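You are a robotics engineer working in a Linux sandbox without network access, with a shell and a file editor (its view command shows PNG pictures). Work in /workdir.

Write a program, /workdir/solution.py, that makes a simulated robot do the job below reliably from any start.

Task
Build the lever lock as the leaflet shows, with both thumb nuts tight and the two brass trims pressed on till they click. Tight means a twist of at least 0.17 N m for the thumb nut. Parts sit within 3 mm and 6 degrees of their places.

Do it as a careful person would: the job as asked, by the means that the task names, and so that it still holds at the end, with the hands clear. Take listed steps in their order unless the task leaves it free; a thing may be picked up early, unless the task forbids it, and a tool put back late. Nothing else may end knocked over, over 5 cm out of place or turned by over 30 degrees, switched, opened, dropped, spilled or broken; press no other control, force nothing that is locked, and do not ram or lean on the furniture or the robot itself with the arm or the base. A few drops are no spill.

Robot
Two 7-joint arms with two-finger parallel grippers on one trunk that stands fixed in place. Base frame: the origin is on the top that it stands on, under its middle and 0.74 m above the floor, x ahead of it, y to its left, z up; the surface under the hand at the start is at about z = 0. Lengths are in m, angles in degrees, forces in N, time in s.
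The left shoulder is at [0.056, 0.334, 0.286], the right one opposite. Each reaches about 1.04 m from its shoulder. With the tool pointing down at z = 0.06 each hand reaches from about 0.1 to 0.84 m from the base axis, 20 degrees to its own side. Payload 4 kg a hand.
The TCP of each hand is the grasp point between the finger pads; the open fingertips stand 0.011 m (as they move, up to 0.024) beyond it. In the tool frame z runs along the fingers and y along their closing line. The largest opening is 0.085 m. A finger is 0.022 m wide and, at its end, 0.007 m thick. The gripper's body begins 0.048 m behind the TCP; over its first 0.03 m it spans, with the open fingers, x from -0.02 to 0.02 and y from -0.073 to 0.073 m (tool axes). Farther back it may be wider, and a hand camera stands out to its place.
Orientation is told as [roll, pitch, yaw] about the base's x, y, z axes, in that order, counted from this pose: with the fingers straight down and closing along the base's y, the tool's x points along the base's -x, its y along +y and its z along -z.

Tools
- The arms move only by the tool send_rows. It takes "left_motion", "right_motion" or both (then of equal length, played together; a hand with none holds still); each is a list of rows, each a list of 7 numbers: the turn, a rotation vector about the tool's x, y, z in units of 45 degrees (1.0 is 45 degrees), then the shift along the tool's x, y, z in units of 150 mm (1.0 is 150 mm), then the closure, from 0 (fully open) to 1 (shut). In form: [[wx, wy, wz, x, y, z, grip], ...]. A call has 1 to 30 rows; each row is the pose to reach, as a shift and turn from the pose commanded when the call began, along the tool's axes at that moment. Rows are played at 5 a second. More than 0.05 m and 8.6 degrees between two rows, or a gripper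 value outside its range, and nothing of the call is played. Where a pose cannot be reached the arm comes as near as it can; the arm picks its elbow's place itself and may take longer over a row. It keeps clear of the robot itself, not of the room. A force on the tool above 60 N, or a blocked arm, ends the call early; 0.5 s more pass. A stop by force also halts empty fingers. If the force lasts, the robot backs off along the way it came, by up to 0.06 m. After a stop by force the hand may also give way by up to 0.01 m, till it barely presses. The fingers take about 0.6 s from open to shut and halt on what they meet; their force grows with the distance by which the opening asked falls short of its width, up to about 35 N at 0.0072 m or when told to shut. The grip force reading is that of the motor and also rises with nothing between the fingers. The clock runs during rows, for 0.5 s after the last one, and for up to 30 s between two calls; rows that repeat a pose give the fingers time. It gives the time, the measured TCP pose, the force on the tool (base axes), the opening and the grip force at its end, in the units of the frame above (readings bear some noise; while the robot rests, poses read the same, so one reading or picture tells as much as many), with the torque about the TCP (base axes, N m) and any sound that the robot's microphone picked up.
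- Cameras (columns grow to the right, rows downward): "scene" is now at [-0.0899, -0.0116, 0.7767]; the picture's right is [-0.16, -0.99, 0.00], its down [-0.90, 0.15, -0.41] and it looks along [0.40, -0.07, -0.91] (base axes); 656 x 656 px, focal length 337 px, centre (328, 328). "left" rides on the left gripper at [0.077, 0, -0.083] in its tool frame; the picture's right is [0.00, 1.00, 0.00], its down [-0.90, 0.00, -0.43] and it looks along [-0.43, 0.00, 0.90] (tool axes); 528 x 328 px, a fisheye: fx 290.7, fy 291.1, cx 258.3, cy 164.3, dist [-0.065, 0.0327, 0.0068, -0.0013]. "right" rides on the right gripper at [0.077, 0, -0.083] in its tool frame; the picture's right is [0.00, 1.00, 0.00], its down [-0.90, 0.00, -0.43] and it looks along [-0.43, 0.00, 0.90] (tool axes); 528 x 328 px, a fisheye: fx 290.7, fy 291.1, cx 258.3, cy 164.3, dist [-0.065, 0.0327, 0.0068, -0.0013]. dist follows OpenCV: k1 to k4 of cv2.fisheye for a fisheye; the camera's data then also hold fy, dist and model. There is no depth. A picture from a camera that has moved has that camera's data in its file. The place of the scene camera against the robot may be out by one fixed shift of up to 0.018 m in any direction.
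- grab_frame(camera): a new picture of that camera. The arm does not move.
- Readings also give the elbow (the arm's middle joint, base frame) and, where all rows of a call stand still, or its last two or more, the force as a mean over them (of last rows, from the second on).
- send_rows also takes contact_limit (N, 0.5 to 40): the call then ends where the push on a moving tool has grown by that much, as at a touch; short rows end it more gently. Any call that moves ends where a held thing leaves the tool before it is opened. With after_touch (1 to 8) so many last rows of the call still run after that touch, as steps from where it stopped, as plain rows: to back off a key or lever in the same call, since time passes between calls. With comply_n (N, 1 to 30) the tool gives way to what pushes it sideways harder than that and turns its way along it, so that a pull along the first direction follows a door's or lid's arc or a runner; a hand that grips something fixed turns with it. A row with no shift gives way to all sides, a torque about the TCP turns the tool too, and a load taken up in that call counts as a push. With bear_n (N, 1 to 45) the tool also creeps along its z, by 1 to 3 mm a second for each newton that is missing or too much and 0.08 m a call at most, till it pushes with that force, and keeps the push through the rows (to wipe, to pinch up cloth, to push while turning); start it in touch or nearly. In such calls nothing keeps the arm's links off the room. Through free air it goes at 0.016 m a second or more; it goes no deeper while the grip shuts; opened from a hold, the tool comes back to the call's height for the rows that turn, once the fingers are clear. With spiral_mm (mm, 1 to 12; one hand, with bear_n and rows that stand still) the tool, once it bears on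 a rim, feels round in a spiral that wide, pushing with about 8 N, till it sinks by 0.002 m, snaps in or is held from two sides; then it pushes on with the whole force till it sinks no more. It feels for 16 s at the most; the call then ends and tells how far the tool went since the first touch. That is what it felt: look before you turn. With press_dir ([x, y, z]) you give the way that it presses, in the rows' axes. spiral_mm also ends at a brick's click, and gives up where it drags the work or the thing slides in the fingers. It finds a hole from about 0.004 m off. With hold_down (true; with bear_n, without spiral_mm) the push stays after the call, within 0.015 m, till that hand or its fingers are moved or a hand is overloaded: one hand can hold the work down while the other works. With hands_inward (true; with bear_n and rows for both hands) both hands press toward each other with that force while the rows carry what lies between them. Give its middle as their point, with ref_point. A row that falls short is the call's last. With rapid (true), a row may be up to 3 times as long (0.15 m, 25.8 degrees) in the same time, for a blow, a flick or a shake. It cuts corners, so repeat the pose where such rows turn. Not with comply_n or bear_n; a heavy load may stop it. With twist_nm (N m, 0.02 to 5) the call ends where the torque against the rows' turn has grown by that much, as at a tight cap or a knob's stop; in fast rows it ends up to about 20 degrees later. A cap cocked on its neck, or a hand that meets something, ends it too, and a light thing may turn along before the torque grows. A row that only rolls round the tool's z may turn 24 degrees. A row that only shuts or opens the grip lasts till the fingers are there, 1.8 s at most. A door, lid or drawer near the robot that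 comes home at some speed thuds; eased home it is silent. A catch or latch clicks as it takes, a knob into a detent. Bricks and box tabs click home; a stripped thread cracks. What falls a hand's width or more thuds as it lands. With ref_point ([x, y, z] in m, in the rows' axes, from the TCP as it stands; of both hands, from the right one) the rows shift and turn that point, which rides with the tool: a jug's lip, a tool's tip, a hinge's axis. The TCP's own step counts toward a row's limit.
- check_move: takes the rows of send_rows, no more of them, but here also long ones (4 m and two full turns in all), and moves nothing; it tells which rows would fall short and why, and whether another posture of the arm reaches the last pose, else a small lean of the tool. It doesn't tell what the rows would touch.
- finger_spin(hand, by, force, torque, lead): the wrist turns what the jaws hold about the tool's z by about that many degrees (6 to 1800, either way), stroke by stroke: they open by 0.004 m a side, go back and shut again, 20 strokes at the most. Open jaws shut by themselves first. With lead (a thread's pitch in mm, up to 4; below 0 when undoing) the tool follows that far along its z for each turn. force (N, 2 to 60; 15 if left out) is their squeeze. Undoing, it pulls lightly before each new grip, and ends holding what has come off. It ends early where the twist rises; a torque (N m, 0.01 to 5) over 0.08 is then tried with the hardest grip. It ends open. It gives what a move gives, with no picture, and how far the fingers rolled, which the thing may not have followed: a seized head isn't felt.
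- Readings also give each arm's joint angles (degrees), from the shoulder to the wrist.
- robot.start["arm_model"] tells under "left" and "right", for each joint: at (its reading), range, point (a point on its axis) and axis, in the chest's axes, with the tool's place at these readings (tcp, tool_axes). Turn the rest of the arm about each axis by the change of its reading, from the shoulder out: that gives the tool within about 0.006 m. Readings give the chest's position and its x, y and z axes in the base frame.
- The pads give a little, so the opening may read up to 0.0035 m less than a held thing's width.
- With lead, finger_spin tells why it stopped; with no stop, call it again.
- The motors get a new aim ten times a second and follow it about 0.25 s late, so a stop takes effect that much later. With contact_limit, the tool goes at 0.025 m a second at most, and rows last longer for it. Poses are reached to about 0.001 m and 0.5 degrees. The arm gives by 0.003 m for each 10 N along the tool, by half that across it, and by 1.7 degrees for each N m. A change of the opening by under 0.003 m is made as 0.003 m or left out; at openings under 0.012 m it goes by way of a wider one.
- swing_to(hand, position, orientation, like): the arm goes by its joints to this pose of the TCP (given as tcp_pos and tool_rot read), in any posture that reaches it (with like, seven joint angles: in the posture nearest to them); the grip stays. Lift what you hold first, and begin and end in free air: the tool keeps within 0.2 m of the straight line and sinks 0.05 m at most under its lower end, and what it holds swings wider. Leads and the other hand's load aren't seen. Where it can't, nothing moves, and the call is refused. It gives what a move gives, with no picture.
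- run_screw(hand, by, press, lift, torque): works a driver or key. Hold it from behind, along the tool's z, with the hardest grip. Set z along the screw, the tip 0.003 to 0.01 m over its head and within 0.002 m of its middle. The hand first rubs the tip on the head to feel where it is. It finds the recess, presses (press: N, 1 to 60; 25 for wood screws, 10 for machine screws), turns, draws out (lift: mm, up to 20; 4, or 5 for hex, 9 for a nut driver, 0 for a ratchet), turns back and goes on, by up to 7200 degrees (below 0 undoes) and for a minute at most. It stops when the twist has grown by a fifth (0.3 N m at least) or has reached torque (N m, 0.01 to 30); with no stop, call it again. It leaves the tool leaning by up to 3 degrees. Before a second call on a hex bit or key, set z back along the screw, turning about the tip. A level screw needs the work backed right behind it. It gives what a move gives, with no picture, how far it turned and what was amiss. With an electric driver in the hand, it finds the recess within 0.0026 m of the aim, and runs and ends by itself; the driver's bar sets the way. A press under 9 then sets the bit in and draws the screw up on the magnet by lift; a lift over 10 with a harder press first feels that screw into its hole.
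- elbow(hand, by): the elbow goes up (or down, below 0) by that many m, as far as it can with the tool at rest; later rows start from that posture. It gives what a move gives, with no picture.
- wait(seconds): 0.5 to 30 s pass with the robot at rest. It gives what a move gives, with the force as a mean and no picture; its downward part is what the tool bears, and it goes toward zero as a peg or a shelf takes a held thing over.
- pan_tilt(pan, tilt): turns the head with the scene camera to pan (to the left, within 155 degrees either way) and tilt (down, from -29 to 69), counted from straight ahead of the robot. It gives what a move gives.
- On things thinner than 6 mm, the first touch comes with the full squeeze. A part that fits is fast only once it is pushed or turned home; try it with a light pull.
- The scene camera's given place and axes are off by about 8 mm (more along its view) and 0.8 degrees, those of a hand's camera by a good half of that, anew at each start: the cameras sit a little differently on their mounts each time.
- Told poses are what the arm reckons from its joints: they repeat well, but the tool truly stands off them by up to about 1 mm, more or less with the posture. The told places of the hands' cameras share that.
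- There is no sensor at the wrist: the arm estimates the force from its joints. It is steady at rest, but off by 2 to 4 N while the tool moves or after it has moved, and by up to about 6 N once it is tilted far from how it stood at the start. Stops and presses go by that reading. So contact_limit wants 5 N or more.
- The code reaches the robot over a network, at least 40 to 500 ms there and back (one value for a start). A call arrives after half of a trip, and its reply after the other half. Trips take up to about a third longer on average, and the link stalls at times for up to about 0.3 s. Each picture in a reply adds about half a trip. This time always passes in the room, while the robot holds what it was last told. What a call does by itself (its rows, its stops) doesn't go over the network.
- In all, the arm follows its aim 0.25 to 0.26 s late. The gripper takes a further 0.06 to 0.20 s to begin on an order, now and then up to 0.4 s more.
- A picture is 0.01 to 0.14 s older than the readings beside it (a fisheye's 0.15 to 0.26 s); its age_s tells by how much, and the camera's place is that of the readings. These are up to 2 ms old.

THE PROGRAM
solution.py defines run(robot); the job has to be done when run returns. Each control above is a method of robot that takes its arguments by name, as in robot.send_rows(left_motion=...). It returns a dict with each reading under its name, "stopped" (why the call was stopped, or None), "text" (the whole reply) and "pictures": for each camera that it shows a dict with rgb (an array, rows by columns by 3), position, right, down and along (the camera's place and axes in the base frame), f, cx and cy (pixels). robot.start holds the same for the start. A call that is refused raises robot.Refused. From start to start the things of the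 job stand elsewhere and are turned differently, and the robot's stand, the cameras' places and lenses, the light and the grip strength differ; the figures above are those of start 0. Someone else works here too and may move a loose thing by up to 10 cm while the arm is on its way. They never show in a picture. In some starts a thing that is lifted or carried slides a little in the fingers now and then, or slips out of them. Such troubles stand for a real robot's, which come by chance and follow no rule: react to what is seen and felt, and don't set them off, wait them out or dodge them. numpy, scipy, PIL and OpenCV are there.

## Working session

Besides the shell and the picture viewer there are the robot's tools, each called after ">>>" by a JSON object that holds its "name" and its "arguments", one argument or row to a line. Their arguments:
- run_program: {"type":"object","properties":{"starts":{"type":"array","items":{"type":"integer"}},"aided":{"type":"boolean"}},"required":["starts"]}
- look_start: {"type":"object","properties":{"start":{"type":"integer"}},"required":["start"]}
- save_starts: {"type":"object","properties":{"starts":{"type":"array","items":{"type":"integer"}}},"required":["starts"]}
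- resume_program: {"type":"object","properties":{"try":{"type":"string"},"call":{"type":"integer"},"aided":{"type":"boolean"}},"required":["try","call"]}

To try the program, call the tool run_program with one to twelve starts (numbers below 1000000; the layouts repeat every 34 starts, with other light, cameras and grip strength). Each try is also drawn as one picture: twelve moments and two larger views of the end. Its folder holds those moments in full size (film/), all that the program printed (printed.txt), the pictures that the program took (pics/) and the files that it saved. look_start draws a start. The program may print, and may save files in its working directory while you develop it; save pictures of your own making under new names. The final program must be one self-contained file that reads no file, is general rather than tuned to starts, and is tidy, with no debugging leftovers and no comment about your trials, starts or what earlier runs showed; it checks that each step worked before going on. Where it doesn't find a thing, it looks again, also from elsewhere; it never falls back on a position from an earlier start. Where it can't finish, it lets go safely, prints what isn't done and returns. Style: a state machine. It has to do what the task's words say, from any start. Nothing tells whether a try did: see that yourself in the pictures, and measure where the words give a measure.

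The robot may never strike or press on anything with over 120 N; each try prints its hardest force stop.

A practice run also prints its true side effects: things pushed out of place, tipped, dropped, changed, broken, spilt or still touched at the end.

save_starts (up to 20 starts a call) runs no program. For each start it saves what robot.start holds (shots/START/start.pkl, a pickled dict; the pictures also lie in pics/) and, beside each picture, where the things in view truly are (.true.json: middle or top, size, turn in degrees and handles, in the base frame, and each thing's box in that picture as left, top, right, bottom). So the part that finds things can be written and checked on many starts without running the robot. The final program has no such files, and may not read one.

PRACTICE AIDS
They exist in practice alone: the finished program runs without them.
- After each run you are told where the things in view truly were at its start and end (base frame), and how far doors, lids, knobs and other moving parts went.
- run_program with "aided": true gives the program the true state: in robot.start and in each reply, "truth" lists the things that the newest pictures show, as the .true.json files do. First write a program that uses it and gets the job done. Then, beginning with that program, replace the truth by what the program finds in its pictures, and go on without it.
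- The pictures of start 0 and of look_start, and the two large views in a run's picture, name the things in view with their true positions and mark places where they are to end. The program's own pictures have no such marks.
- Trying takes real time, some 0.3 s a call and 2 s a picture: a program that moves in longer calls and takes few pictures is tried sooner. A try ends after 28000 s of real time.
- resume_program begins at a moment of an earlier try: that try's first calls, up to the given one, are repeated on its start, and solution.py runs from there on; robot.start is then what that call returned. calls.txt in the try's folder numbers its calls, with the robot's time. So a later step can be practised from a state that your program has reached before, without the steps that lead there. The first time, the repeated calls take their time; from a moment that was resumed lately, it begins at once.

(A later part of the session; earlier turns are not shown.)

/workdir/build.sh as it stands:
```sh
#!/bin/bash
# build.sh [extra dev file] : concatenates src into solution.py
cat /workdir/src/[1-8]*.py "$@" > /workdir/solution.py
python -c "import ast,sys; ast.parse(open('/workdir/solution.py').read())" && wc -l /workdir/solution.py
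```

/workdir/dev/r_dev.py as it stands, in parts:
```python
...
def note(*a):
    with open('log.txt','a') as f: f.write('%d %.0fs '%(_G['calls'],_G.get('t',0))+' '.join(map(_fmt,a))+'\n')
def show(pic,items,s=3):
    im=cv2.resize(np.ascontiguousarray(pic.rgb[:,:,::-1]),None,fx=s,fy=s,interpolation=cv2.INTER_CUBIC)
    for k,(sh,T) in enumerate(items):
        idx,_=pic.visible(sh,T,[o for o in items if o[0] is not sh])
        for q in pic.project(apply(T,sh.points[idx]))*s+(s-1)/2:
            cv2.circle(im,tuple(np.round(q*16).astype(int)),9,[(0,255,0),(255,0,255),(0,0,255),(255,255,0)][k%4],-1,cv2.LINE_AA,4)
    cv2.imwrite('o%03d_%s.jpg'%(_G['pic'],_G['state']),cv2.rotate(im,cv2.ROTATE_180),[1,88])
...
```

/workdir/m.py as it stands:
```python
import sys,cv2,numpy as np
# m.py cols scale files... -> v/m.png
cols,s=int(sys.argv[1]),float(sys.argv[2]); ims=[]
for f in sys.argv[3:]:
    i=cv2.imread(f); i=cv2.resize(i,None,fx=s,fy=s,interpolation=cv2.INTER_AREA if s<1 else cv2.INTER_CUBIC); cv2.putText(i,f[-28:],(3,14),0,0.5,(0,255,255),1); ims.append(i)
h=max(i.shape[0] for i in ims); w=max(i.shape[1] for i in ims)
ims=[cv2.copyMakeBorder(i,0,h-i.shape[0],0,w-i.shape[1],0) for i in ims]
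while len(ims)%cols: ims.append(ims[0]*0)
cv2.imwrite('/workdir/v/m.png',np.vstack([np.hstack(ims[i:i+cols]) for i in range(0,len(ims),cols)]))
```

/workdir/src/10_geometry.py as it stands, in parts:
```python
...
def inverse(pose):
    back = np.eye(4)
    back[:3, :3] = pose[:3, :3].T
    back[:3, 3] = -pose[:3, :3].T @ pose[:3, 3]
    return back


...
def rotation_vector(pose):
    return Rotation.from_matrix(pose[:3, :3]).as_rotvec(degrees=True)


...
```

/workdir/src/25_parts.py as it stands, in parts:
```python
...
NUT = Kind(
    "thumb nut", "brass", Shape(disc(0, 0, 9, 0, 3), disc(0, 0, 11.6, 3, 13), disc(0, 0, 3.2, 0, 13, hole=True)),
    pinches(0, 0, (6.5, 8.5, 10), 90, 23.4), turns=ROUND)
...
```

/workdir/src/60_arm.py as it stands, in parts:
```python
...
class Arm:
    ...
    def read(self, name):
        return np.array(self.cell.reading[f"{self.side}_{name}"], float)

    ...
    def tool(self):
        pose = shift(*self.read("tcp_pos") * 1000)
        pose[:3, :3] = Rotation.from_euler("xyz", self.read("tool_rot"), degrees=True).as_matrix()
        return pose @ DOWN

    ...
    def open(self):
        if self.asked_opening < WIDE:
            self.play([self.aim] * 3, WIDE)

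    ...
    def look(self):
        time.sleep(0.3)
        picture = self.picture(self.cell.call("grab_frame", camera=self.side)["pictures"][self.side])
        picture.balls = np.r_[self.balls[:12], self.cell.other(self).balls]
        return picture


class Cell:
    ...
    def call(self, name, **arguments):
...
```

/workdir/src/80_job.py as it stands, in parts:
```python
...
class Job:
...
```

```bash
cd /workdir; cat > l.sh <<'E'
#!/bin/bash
# l.sh [run dir | n-th latest] : condensed log
d=${1:-$(ls -d /workdir/runs/* | tail -1)}; [ -d "$d" ] || d=$(ls -d /workdir/runs/$1* | tail -1)
echo $d; grep -v -e '>>' -e opened -e '^ *~' $d/log.txt | cut -c1-${W:-220}
E
chmod +x l.sh; ./l.sh
```

```text
/workdir/runs/016_start28
0 0s key 0.9279_0.4445_639.3
377 0s resumed /workdir/runs/014_start28/st/0.9279_0.4443_639.3.pkl
378 0s inspect 0.64 0.77 [-0.37 0.88 0.20] [-0.18 -0.26 0.66]
378 0s plan clear plate right 2.22 True 5.00 5.00
382 650s close look 0.89 [-1.25 -0.26 0.00] [-0.00 0.00 -0.01]
382 650s plan clear plate right 1.00 True 0.00 0.00
386 657s down None [0.16 -0.08 0.29] 23.80 23.70
387 659s closed 14.10 13.80 [-1.10 0.90 1.20]
393 668s align 0.00 [0.00 0.00 0.00] [0.00 0.00 0.00] held 0.64 [0.35 0.04 -0.33] [0.03 -0.30 -0.16]
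397 672s over [0.05 0.27 11.63] [0.03 0.10 -0.07]
398 675s insert True [0.06 0.57 0.63] [-1.00 0.70 1.10]
403 681s inspect 0.57 0.69 [0.10 0.27 -0.31] [0.01 0.16 0.17]
403 681s plan thumb nut right 0.01 True 0.00 0.00
407 691s close look 0.88 [-0.05 -0.39 0.00] [-0.00 0.00 8.28]
407 691s plan thumb nut right 0.02 True 0.00 0.00
414 704s down None [-0.37 0.03 -0.01] 33.40 33.70
415 706s closed 23.30 23.40 [-0.10 -0.30 0.60]
421 714s align 0.61 [-1.65 0.65 0.76] [-0.06 0.08 -0.04] held 0.82 [0.75 0.02 -0.96] [-0.07 -0.06 0.07]
425 718s over [0.47 -0.07 11.09] [-0.07 0.13 -0.08]
426 720s insert True [0.87 -0.47 6.59] [0.50 0.10 2.60]
```

```bash
cd /workdir && python m.py 2 0.6 runs/016_start28/o*; ls runs/016_start28 runs/016_start28/pics
```

```text
runs/016_start28:
aims.txt
calls.txt
film
film.png
log.txt
o047_inspect.jpg
o049_align.jpg
o050_inspect.jpg
o052_align.jpg
p047_inspect.pkl
p048_approach.pkl
p049_align.pkl
p050_inspect.pkl
p051_approach.pkl
p052_align.pkl
p053_screw.pkl
pics
printed.txt
solution.py
st
text.txt

runs/016_start28/pics:
420_right.json
420_right.png
424_right.json
424_right.png
435_right.json
435_right.png
446_right.json
446_right.png
450_right.json
450_right.png
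465_right.json
465_right.png
471_right.json
471_right.png
```

View /workdir/v/m.png

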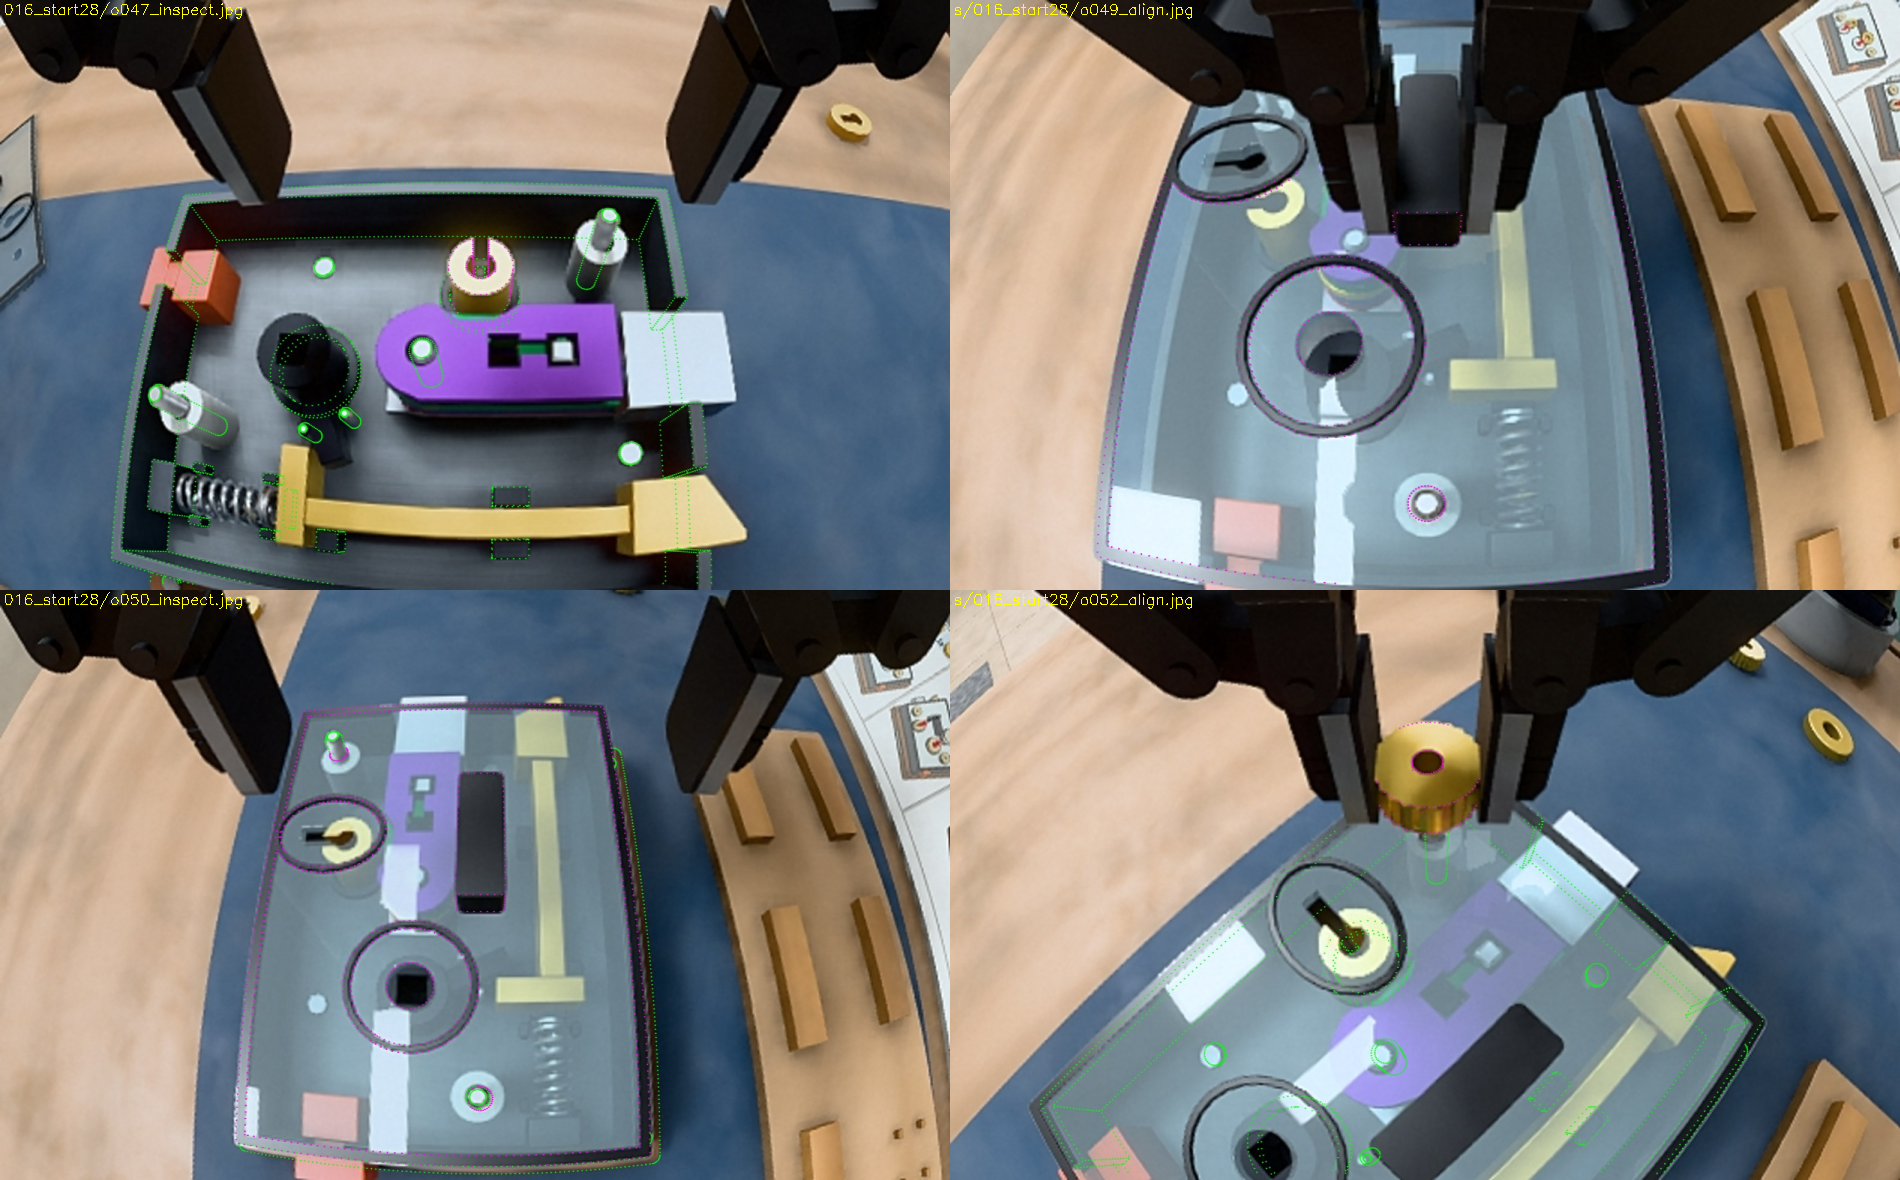

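```bash
cd /workdir && cat > /tmp/x.py <<'E'

def screw(self):
    arm=self.arm
    for k in range(6):
        z0=arm.tool[2,3]
        r=self.cell.call('finger_spin',hand=arm.side,by=720,force=15,torque=0.25,lead=1.0)
        note('spin',r['text'].split('time_s')[0][:400],'|',r['stopped'],'dz',arm.tool[2,3]-z0,arm.opening,arm.joints,arm.read('ft_force'),arm.read('wrist_torque'),[k for k in r if 'left' not in k and 'right_' not in k])
        arm.aim=arm.tool
        p=arm.look(); show(p,[(NUT.shape,arm.tool@self.held)])
        if r['stopped']: break
Job.screw=screw
E
./build.sh dev/r_dev.py /tmp/x.py
```

```text
1925 /workdir/solution.py
```

>>> {"name": "resume_program", "arguments": {
  "try": "016_start28",
  "call": 426
}}

```text
start 28: the program ran to its end; ended at 891 s after 6 calls; force stops 0; side effects: none; picture: runs/017_start28/film.png
truly, at the start (base frame, m): latch bolt middle [0.218, 0.053, 0.009], turned 77.0 degrees; latch spring middle [0.28, 0.051, 0.007], turned -44.0 degrees; latch follower middle [0.208, -0.062, 0.011], turned 142.0 degrees; snib slide middle [0.138, 0.178, 0.01], turned -120.0 degrees; dead bolt middle [0.282, -0.086, 0.012], turned 80.0 degrees; red lever plate middle [0.427, 0.191, 0.018], turned 5.0 degrees; blue lever plate middle [0.525, 0.143, 0.018], turned 5.0 degrees; yellow lever plate middle [0.333, 0.183, 0.018], turned 5.0 degrees; green lever plate middle [0.338, 0.128, 0.018], turned 5.0 degrees; purple lever plate middle [0.431, 0.135, 0.018], turned 5.0 degrees; key barrel middle [0.045, 0.118, 0.011], turned -26.0 degrees; spacer sleeve middle [0.683, 0.256, 0.013], turned -132.0 degrees; spacer sleeve middle [0.539, -0.039, 0.013], turned 117.0 degrees; clear lock plate middle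 [0.709, -0.093, 0.009], turned -52.0 degrees; spindle knob middle [0.715, 0.071, 0.034], turned 78.0 degrees; lever key middle [0.619, 0.175, 0.044], turned 1.0 degrees
truly, at the end (base frame, m): latch bolt middle [0.378, 0.024, 0.031], turned 0.0 degrees; latch spring middle [0.461, 0.028, 0.029], turned 0.0 degrees; latch follower middle [0.435, -0.005, 0.033], turned 0.0 degrees; snib slide middle [0.485, -0.039, 0.032], turned 0.0 degrees; dead bolt middle [0.365, -0.015, 0.034], turned 0.0 degrees; red lever plate middle [0.383, -0.016, 0.028], turned 1.0 degrees; blue lever plate middle [0.383, -0.015, 0.032], turned 1.0 degrees; yellow lever plate middle [0.383, -0.016, 0.036], turned 1.0 degrees; green lever plate middle [0.383, -0.015, 0.04], turned 0.0 degrees; purple lever plate middle [0.383, -0.015, 0.044], turned 1.0 degrees; key barrel middle [0.387, -0.041, 0.033], turned 0.0 degrees; spacer sleeve middle [0.353, -0.047, 0.035], turned 130.0 degrees; spacer sleeve middle [0.47, 0.005, 0.035], turned 97.0 degrees; clear lock plate middle [0.6, -0.026, 0.009], turned -28.0 degrees; spindle knob middle [0.715, 0.071, 0.034], turned 78.0 degrees; lever key middle [0.619, 0.175, 0.044], turned 1.0 degrees
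```

```bash
cd /workdir; W=900 ./l.sh; head -40 runs/017*/text.txt; tail -3 runs/016*/calls.txt
```

```text
/workdir/runs/017_start28
0 0s key 0.9278_0.3890_719.5
426 0s resumed /workdir/runs/016_start28/st/0.9280_0.3882_719.6.pkl
427 768s spin  | None dz -2.50 34.40 [72.90 37.20 42.60 112.70 -35.90 44.30 -144.20] [-0.50 0.60 -0.30] [-0.21 -0.03 -0.09] ['stopped', 'text', 'time_s', 'chest position', 'chest axes', 'head pan, tilt', 'fingers rolled', 'strokes', 'pictures']
429 825s spin  | None dz -2.40 34.40 [71.00 36.70 40.40 113.10 -35.70 43.10 -144.00] [-2.60 1.70 1.30] [-0.39 -0.26 0.05] ['stopped', 'text', 'time_s', 'chest position', 'chest axes', 'head pan, tilt', 'fingers rolled', 'strokes', 'pictures']
431 890s !! finger_spin the twist at the wrist rose to the torque asked for []
431 890s spin  | the twist at the wrist rose to the torque asked for dz -3.00 34.40 [58.10 33.30 21.90 113.10 -22.30 37.40 -93.80] [-1.00 0.50 -0.40] [-0.16 -0.07 -0.03] ['stopped', 'text', 'time_s', 'chest position', 'chest axes', 'head pan, tilt', 'fingers rolled', 'strokes', 'pictures']
#427 finger_spin {'hand': 'right', 'by': 720, 'force': 15, 'torque': 0.25, 'lead': 1.0}
time_s: 767.7
left_tcp_pos: [0.2601, 0.3277, 0.34]
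left_tool_rot: [-0.1, -0.1, 143.7]
left_ft_force: [1.5, -0.9, 0.6]
left_mean force: [1.39, -0.88, 0.64]
left_wrist_torque: [0.27, 0.04, 0.06]
left_width: 0.0851
left_gripper_force: 0.1
left_joint angles: [0.2, -15.3, -0.2, 113.0, 0.1, 82.3, 35.9]
left_elbow: [-0.051, 0.336, 0.692]
right_tcp_pos: [0.3541, -0.047, 0.0806]
right_tool_rot: [0.1, 0.3, 44.9]
right_ft_force: [-0.5, 0.6, -0.3]
right_mean force: [-0.54, 0.62, -0.3]
right_wrist_torque: [-0.21, -0.03, -0.09]
right_width: 0.0344
right_gripper_force: 0.0
right_joint angles: [72.9, 37.2, 42.6, 112.7, -35.9, 44.3, -144.2]
right_elbow: [0.1432, -0.0859, 0.618]
chest position: [-0.0, 0.0001, 0.2858]
chest axes: [[1.0, 0.0, 0.0], [0.0, 1.0, 0.0], [0.0, 0.0, 1.0]]
head pan, tilt: [-9.1, 64.8]
fingers rolled: 720.0
strokes: 5
#428 grab_frame {'camera': 'right'}
taken
#429 finger_spin {'hand': 'right', 'by': 720, 'force': 15, 'torque': 0.25, 'lead': 1.0}
time_s: 825.3
left_tcp_pos: [0.2601, 0.3277, 0.34]
left_tool_rot: [-0.1, -0.1, 143.7]
left_ft_force: [1.3, -0.9, 0.6]
left_mean force: [1.36, -0.78, 0.62]
left_wrist_torque: [0.25, 0.01, 0.09]
left_width: 0.0851
left_gripper_force: 0.1
left_joint angles: [0.2, -15.3, -0.2, 113.0, 0.1, 82.3, 35.9]
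left_elbow: [-0.051, 0.336, 0.692]
right_tcp_pos: [0.3544, -0.0467, 0.0782]
right_tool_rot: [0.7, -0.2, 45.0]
425 717.5 s send_rows
426 719.6 s send_rows
427 720.0 s grab_frame
```

View /workdir/runs/017_start28/film.png

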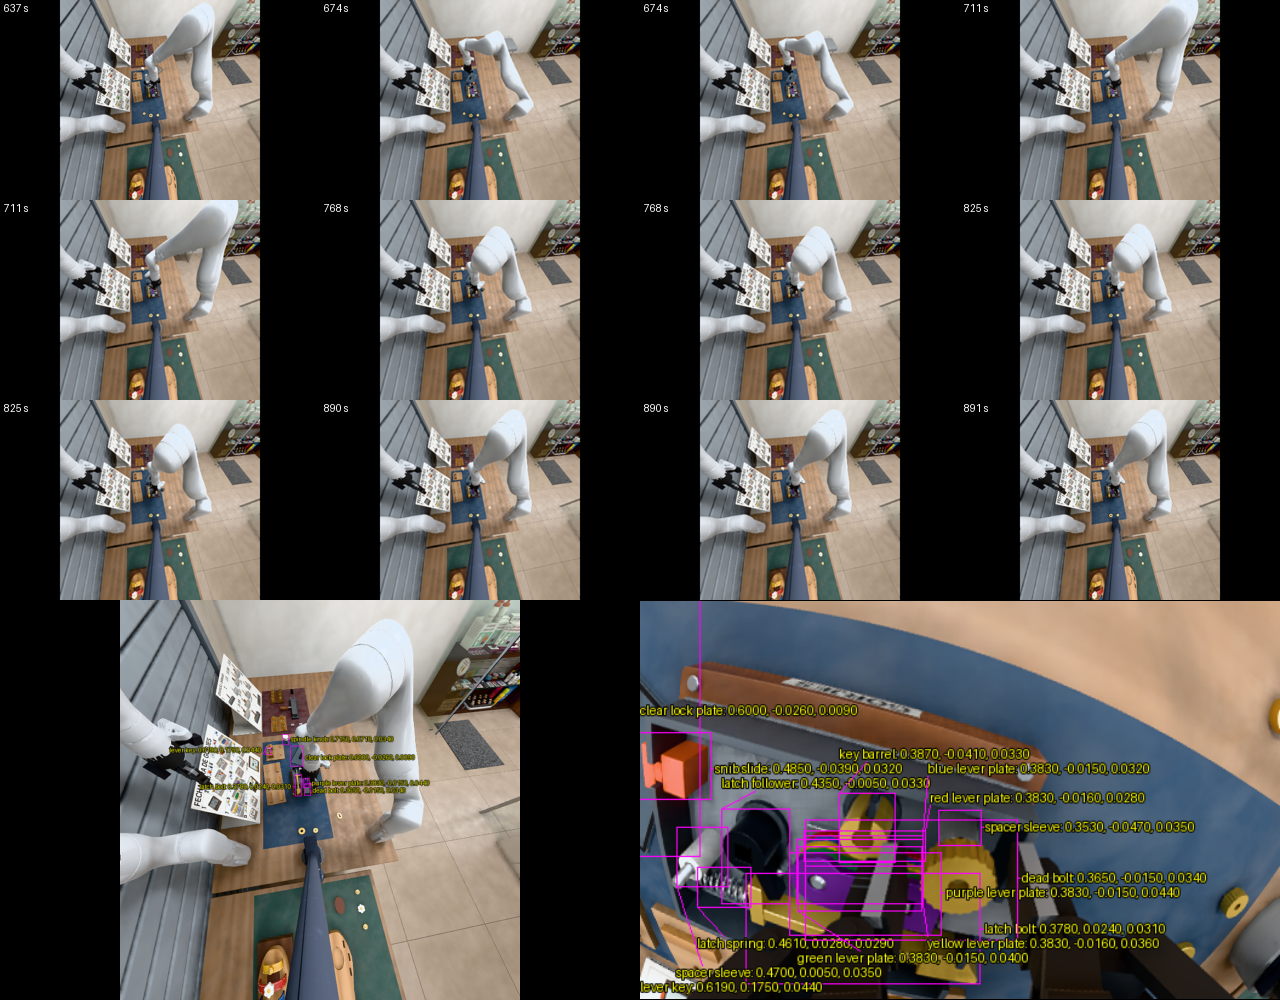

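```bash
cd /workdir && python m.py 2 0.6 runs/017_start28/o*; sed -n '375,432p' runs/017_start28/calls.txt | tr '\n' ';'; echo; sed -n '375,432p' runs/016_start28/calls.txt | tr '\n' ';'
```

```text
375 636.3 s send_rows;376 637.5 s send_rows;377 639.3 s send_rows;378 639.6 s grab_frame;379 641.6 s send_rows;380 648.6 s swing_to;381 650.0 s send_rows;382 650.4 s grab_frame;383 652.1 s send_rows;384 652.9 s send_rows;385 653.7 s send_rows;386 656.9 s send_rows;387 658.7 s send_rows;388 660.3 s send_rows;389 661.8 s send_rows;390 664.2 s swing_to;391 665.2 s send_rows;392 666.8 s send_rows;393 667.2 s grab_frame;394 668.2 s send_rows;395 668.9 s send_rows;396 669.7 s send_rows;397 670.5 s send_rows;398 673.5 s send_rows;399 674.9 s send_rows;400 676.3 s send_rows;401 677.5 s send_rows;402 679.3 s send_rows;403 679.6 s grab_frame;404 685.2 s send_rows;405 689.1 s swing_to;406 690.5 s send_rows;407 690.9 s grab_frame;408 696.6 s send_rows;409 697.6 s send_rows;410 698.4 s send_rows;411 699.2 s send_rows;412 700.0 s send_rows;413 700.8 s send_rows;414 703.8 s send_rows;415 705.3 s send_rows;416 706.9 s send_rows;417 708.3 s send_rows;418 710.7 s swing_to;419 711.6 s send_rows;420 713.2 s send_rows;421 713.6 s grab_frame;422 714.6 s send_rows;423 715.4 s send_rows;424 716.6 s send_rows;425 717.4 s send_rows;426 719.5 s send_rows;427 767.7 s finger_spin;428 768.1 s grab_frame;429 825.3 s finger_spin;430 825.7 s grab_frame;431 890.1 s finger_spin;432 890.5 s grab_frame;
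375 636.3 s send_rows;376 637.5 s send_rows;377 639.3 s send_rows;378 639.6 s grab_frame;379 641.6 s send_rows;380 648.6 s swing_to;381 650.0 s send_rows;382 650.4 s grab_frame;383 652.1 s send_rows;384 652.9 s send_rows;385 653.7 s send_rows;386 656.9 s send_rows;387 658.7 s send_rows;388 660.3 s send_rows;389 661.8 s send_rows;390 665.8 s swing_to;391 666.8 s send_rows;392 668.3 s send_rows;393 668.7 s grab_frame;394 669.7 s send_rows;395 670.5 s send_rows;396 671.3 s send_rows;397 672.1 s send_rows;398 675.2 s send_rows;399 676.6 s send_rows;400 678.0 s send_rows;401 679.2 s send_rows;402 680.8 s send_rows;403 681.2 s grab_frame;404 686.7 s send_rows;405 689.8 s swing_to;406 691.2 s send_rows;407 691.6 s grab_frame;408 697.3 s send_rows;409 698.3 s send_rows;410 699.1 s send_rows;411 699.9 s send_rows;412 700.7 s send_rows;413 701.5 s send_rows;414 704.5 s send_rows;415 705.9 s send_rows;416 707.4 s send_rows;417 708.9 s send_rows;418 711.2 s swing_to;419 712.2 s send_rows;420 713.8 s send_rows;421 714.1 s grab_frame;422 715.2 s send_rows;423 716.0 s send_rows;424 716.7 s send_rows;425 717.5 s send_rows;426 719.6 s send_rows;427 720.0 s grab_frame;
```

View /workdir/v/m.png

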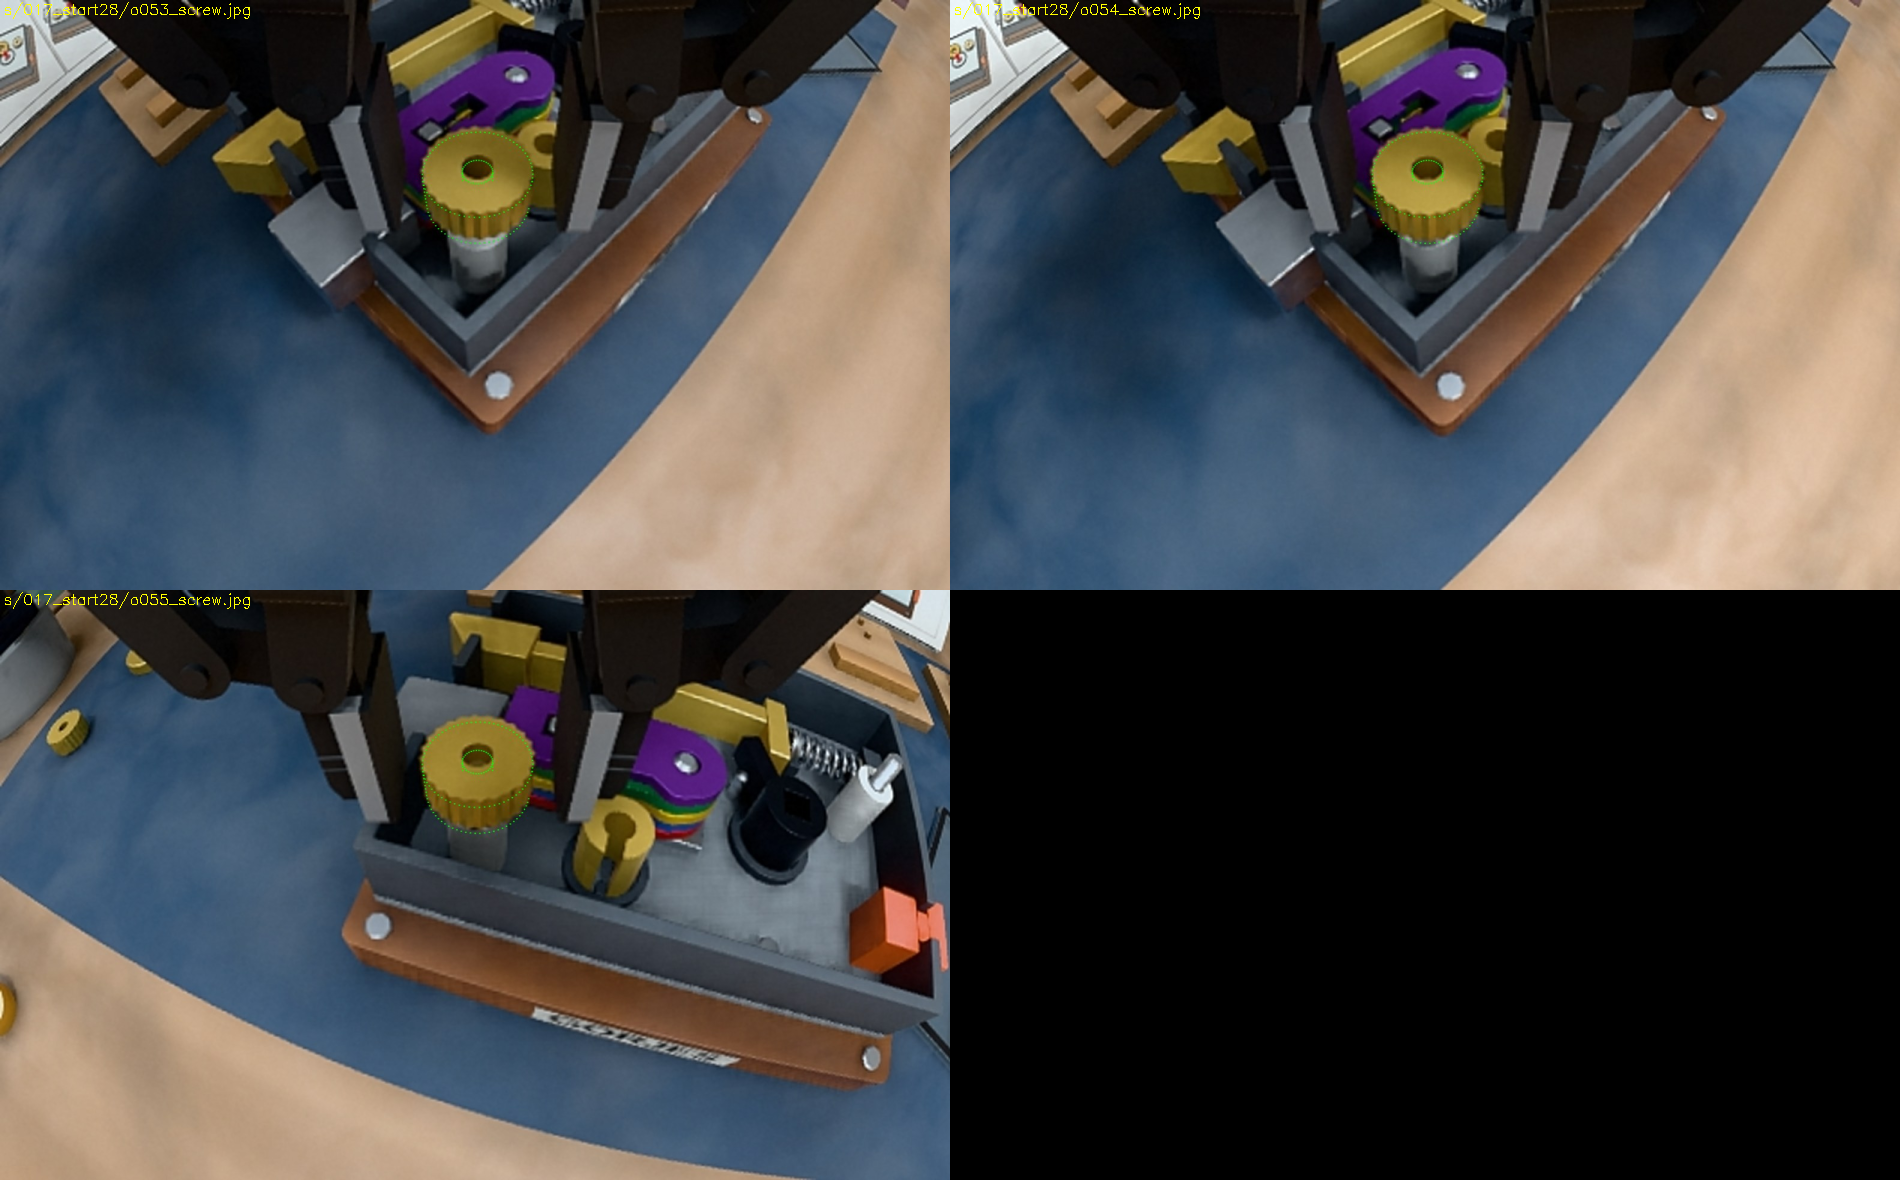

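```bash
cd /workdir && grep -A3 -e 'fingers rolled' runs/017*/text.txt | grep -e rolled -e strokes; cat > dev/t_aims.py <<'E'
exec(open('/workdir/dev/tools.py').read())
import json
prev=None
for l in open(sys.argv[1]):
    n,side,st,aim,tool,q,f=json.loads(l); aim,tool,q=np.array(aim),np.array(tool),np.array(q)
    if prev is not None: print(n,'S' if st else ' ','daim',aim[:3,3]-prev[0][:3,3],rotation_vector(aim@inverse(prev[0])),'err',tool[:3,3]-aim[:3,3],rotation_vector(tool@inverse(aim)),'dq',q-prev[1])
    prev=aim,q
E
python dev/t_aims.py runs/016_start28/aims.txt | sed 's/  */ /g'
```

```text
fingers rolled: 720.0
strokes: 5
fingers rolled: 720.0
strokes: 5
fingers rolled: 684.0
strokes: 6
381 daim [327.47 -38.58 -64.39] [ 2.38 -7.04 -142.48] err [-0.28 -0.07 -0.31] [-0.12 0.16 0.03] dq [ -19.1 38.5 0.8 -67.1 3.1 27.3 -124.7]
383 daim [ 0.06 -0.49 -16.93] [ 3.95 3.07 -0.01] err [-0.04 0.13 -0.19] [ 0.08 0.06 -0.05] dq [-2.8 2.5 -2.4 -2.7 -2.7 1.4 2.4]
384 daim [ 0. 0. -6.] [0. 0. 0.] err [-0.24 0.03 -0.19] [ 0.02 0.14 -0.05] dq [ 0. 0.4 0.1 0.3 0. -0.7 0. ]
385 daim [0. 0. 0.] [0. 0. 0.] err [-0.14 0.03 0.01] [-0. -0. -0.05] dq [ 0. -0.1 0. 0.2 0. -0.1 0. ]
386 daim [ 0. 0. -24.01] [0. 0. 0.] err [ 0.16 -0.07 -0.27] [ 0.08 0.06 -0.05] dq [ 0. 1.5 0. 0.9 -0.1 -2.5 0.1]
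387 daim [0. 0. 0.] [0. 0. 0.] err [ 0.16 -0.07 -0.17] [ 0.02 0.14 -0.05] dq [0. 0. 0. 0. 0. 0. 0.]
388 daim [ 0. 0. 20.] [0. 0. 0.] err [-0.14 -0.37 -0.07] [ 0.08 0.06 -0.05] dq [ 0. -1.3 0.1 -0.8 0. 2.1 0. ]
389 daim [ 0. 0. 97.83] [0. 0. 0.] err [ 0.06 -0.17 -0.2 ] [ 0.08 0.06 -0.05] dq [ 0.1 -3. 0.4 -11.1 -0.4 14.2 0.1]
391 daim [-310.44 85.3 -35.59] [-0. -0. 52.34] err [-0.09 0.32 0.19] [0. 0. 0.01] dq [ 22.6 -31.3 -1.4 73.5 1.2 -42.3 28.2]
392 daim [ 0. 0. -20.] [0. 0. 0.] err [-0.49 -0.18 -0.21] [-0.1 0.1 0.01] dq [ 0.1 1.9 0.1 1.1 0. -2.9 0. ]
394 daim [-0.45 0.05 -4.33] [-0.03 -0.3 -0.16] err [ 0.05 0.37 -0.58] [-0.07 -0.2 0.07] dq [ 0.4 0.2 0.3 0.6 0.3 -1.3 -0.5]
395 daim [-0.05 -0.33 0.52] [ 0.07 0.18 -0.06] err [-0. 0.7 -0.01] [0.06 0.22 0.13] dq [-0.5 0.1 -0.4 -0.4 -0.4 0.7 0.5]
396 daim [ 0.04 -0.33 -0.46] [-0.11 -0.36 -0.06] err [-0.14 -0.07 0.26] [0.07 0.08 0.09] dq [ 0.4 -0.2 0.3 0.6 0.3 -0.7 -0.4]
397 daim [ 0.13 0.66 -0.29] [-0.02 0.09 0.03] err [-0.07 0.27 0.24] [ 0.1 -0. 0.17] dq [ 0.1 0.1 0.1 -0.2 0. 0.1 0. ]
398 S daim [ 0. 0. -13.63] [0. 0. 0.] err [-0.07 0.57 2.87] [0.1 0.4 0.17] dq [-0.3 1.3 -0.3 0.1 -0.2 -1.1 0.3]
399 daim [-0.07 0.57 2.87] [0.1 0.4 0.17] err [-0.1 0. 0. ] [-0.1 -0.5 -0. ] dq [ 0.4 -0.2 0.3 0.4 0.3 -0.5 -0.4]
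400 daim [ 0. 0. 15.] [0. 0. 0.] err [ 0. -0.6 0.2] [-0.1 -0.5 -0. ] dq [-0.1 -1.5 0. -0.6 0. 2.2 0.1]
401 daim [ 0. 0. 30.] [0. 0. 0.] err [-0.1 -0.4 0. ] [-0.1 -0.5 -0. ] dq [ 0. -2.8 0. -1.7 -0.1 4.3 0. ]
402 daim [0. 0. 0.] [0. 0. 0.] err [-0.1 0. 0. ] [-0.1 -0.5 0.1] dq [0.1 0. 0. 0. 0. 0.1 0. ]
404 daim [ 0. 0. 19.4] [0. 0. 0.] err [-0.7 -0.8 -0.4] [ 0. -0.5 0.1] dq [-0.1 -1.7 -0.1 -1.1 0. 2.7 0.1]
406 daim [-249.69 95.85 -69.61] [ 0. -0. 78.85] err [-0.31 0.15 -0.09] [-0.08 0.12 -0.05] dq [ 32.1 3.3 -1.5 11.1 1. -13.9 44.6]
408 daim [ -0.03 -0.39 -15. ] [-0. 0. -6.72] err [-0.08 -0.16 -0.39] [ 0.03 0.1 -0.03] dq [ 1.1 1.6 1.8 0.8 -1.8 -2.4 -5.1]
409 daim [ 0. 0. -6.5] [0. 0. 0.] err [ 0.22 -0.16 0.31] [-0.06 0.13 -0.03] dq [ 0. 0.6 0. 0.2 0.1 -0.9 0. ]
410 daim [0. 0. 0.] [0. 0. 0.] err [0.22 0.04 0.41] [ 0.03 0.1 -0.03] dq [0. 0. 0. 0. 0. 0. 0.]
411 daim [-0.2 -0.04 -0.37] [-0.03 -0.09 0.03] err [ 0.41 -0.02 -0.21] [-0.04 0.21 -0.06] dq [ 0. 0.1 0. 0. 0. -0.1 0. ]
412 daim [-0.2 0.05 0.53] [ 0.06 -0.11 0.03] err [-0.39 0.23 0.26] [-0. 0.29 -0.08] dq [ 0.2 -0.1 0. 0. 0. 0.1 -0.2]
413 daim [ 0.7 -0.22 -0.37] [-0.03 -0.09 0.03] err [-0.09 0.25 -0.47] [-0.13 -0.1 -0.11] dq [ 0.5 0.1 0.5 0.1 0.4 -0.2 -0.4]
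414 daim [ 0. 0. -22.81] [0. 0. 0.] err [-0.39 -0.15 -0.45] [-0.13 -0.1 -0.11] dq [ 0. 2.7 0. 0.6 0. -3.3 -0.1]
415 daim [0. 0. 0.] [0. 0. 0.] err [-0.29 -0.15 -0.25] [-0.13 -0.1 -0.11] dq [0. 0. 0. 0.1 0. 0. 0. ]
416 daim [ 0. 0. 20.] [0. 0. 0.] err [-0.29 0.35 -0.25] [-0.13 -0.1 -0.11] dq [-0.1 -2.4 -0.2 -0.7 0.1 3. -0.1]
417 daim [ 0. 0. 97.82] [0. 0. 0.] err [-0.29 -0.15 0.43] [-0.13 -0.1 -0.11] dq [ 0.6 -10.3 0.9 -5.1 -0.7 15.5 0.8]
419 daim [ 199.58 -148.38 -31.77] [ 0.06 0.28 -27.12] err [ 0.13 -0.18 -0.4 ] [ 0.14 -0.14 0.21] dq [-34.2 -0.2 -0.1 8.8 -0.6 -8.8 7.7]
420 daim [ 0. 0. -20.] [0. 0. 0.] err [ 0.23 -0.18 -0.2 ] [ 0.14 -0.14 0.21] dq [-0.1 2.2 -0.1 1.1 0. -3.4 0. ]
422 daim [-2.15 0.19 -4.09] [0.1 0.01 0.03] err [-0.22 0.14 0.29] [ 0.04 -0.15 0.18] dq [ 0.3 0.3 0. 0.5 0. -0.8 -0.3]
423 daim [ 0.2 -0.12 -0.26] [-0.04 0.13 -0.16] err [-0.33 0.36 0.35] [ 0.08 -0.28 0.34] dq [-0.1 0. 0. 0. 0. 0. 0. ]
424 daim [ 0.11 -0.21 -0.08] [-0.04 0.13 -0.16] err [-0.34 0.57 0.33] [0.19 0.08 0. ] dq [-0.4 0.2 -0.2 -0.4 -0.5 0.5 0.2]
425 daim [ 0.03 -0.21 0.01] [-0.1 -0.31 0.29] err [ 0.14 0.48 -0.18] [ 0.22 -0.1 0.11] dq [ 0.4 -0.1 0.2 0.3 0.4 -0.5 -0.1]
426 S daim [ 0. 0. -13.09] [0. 0. 0.] err [0.54 0.08 8.41] [ 0.22 -0.1 0.11] dq [-0.2 0.6 -0.1 0.2 0.1 -0.7 0. ]
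```

```bash
cd /workdir && grep -h -A2 'send_rows {.contact' runs/016*/text.txt runs/014_start28/text.txt | grep -v -e time_s -e left_tcp -e '^--' | grep -v '^#' | sort | uniq -c | cut -c1-500; grep -A3 '^#431' runs/017*/text.txt; tail -32 runs/017*/text.txt | grep -v -e left_ -e chest
```

```text
#431 finger_spin {'hand': 'right', 'by': 720, 'force': 15, 'torque': 0.25, 'lead': 1.0}
time_s: 890.1
left_tcp_pos: [0.2601, 0.3277, 0.34]
left_tool_rot: [-0.1, -0.1, 143.7]
fingers rolled: 720.0
strokes: 5
#430 grab_frame {'camera': 'right'}
taken
#431 finger_spin {'hand': 'right', 'by': 720, 'force': 15, 'torque': 0.25, 'lead': 1.0}
time_s: 890.1
right_tcp_pos: [0.3541, -0.0467, 0.0752]
right_tool_rot: [0.3, -1.5, 107.7]
right_ft_force: [-1.0, 0.5, -0.4]
right_mean force: [-1.14, 0.49, -0.44]
right_wrist_torque: [-0.16, -0.07, -0.03]
right_width: 0.0344
right_gripper_force: 0.0
right_joint angles: [58.1, 33.3, 21.9, 113.1, -22.3, 37.4, -93.8]
right_elbow: [0.1881, -0.135, 0.6361]
head pan, tilt: [-9.1, 64.8]
fingers rolled: 684.0
strokes: 6
stopped: the twist at the wrist rose to the torque asked for
#432 grab_frame {'camera': 'right'}
taken
```

```bash
cd /workdir && grep -h -i 'stopped' runs/016*/text.txt runs/014_start28/text.txt runs/013*/text.txt | sort | uniq -c | cut -c1-600; grep -h -v -E '^(left_|right_|time_s|chest|head|#|taken|right joints|left joints)' runs/01[3467]*/text.txt | sort | uniq -c | sort -rn | head | cut -c1-300
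```

```text
      1 stopped in row 12 (right hand): the force on the tool changed by as much as was asked; the commanded pose now lies on the row's line, as far along as the tool got
      1 stopped in row 19 (left hand): the force on the tool changed by as much as was asked; the commanded pose now lies on the row's line, as far along as the tool got
      1 stopped in row 26 (right hand): the force on the tool changed by as much as was asked; the commanded pose now lies on the row's line, as far along as the tool got
      1 stopped in row 6 (left hand): the force on the tool changed by as much as was asked; the commanded pose now lies on the row's line, as far along as the tool got
      1 stopped in row 7 (right hand): the force on the tool changed by as much as was asked; the commanded pose now lies on the row's line, as far along as the tool got
      2 strokes: 5
      2 fingers rolled: 720.0
      1 strokes: 6
      1 stopped: the twist at the wrist rose to the torque asked for
      1 stopped in row 7 (right hand): the force on the tool changed by as much as was asked; the commanded pose now lies on the row's line, as far along as the tool got
      1 stopped in row 6 (left hand): the force on the tool changed by as much as was asked; the commanded pose now lies on the row's line, as far along as the tool got
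      1 stopped in row 26 (right hand): the force on the tool changed by as much as was asked; the commanded pose now lies on the row's line, as far along as the tool got
      1 stopped in row 19 (left hand): the force on the tool changed by as much as was asked; the commanded pose now lies on the row's line, as far along as the tool got
      1 stopped in row 12 (right hand): the force on the tool changed by as much as was asked; the commanded pose now lies on the row's line, as far along as the tool got
      1 fingers rolled: 684.0
```

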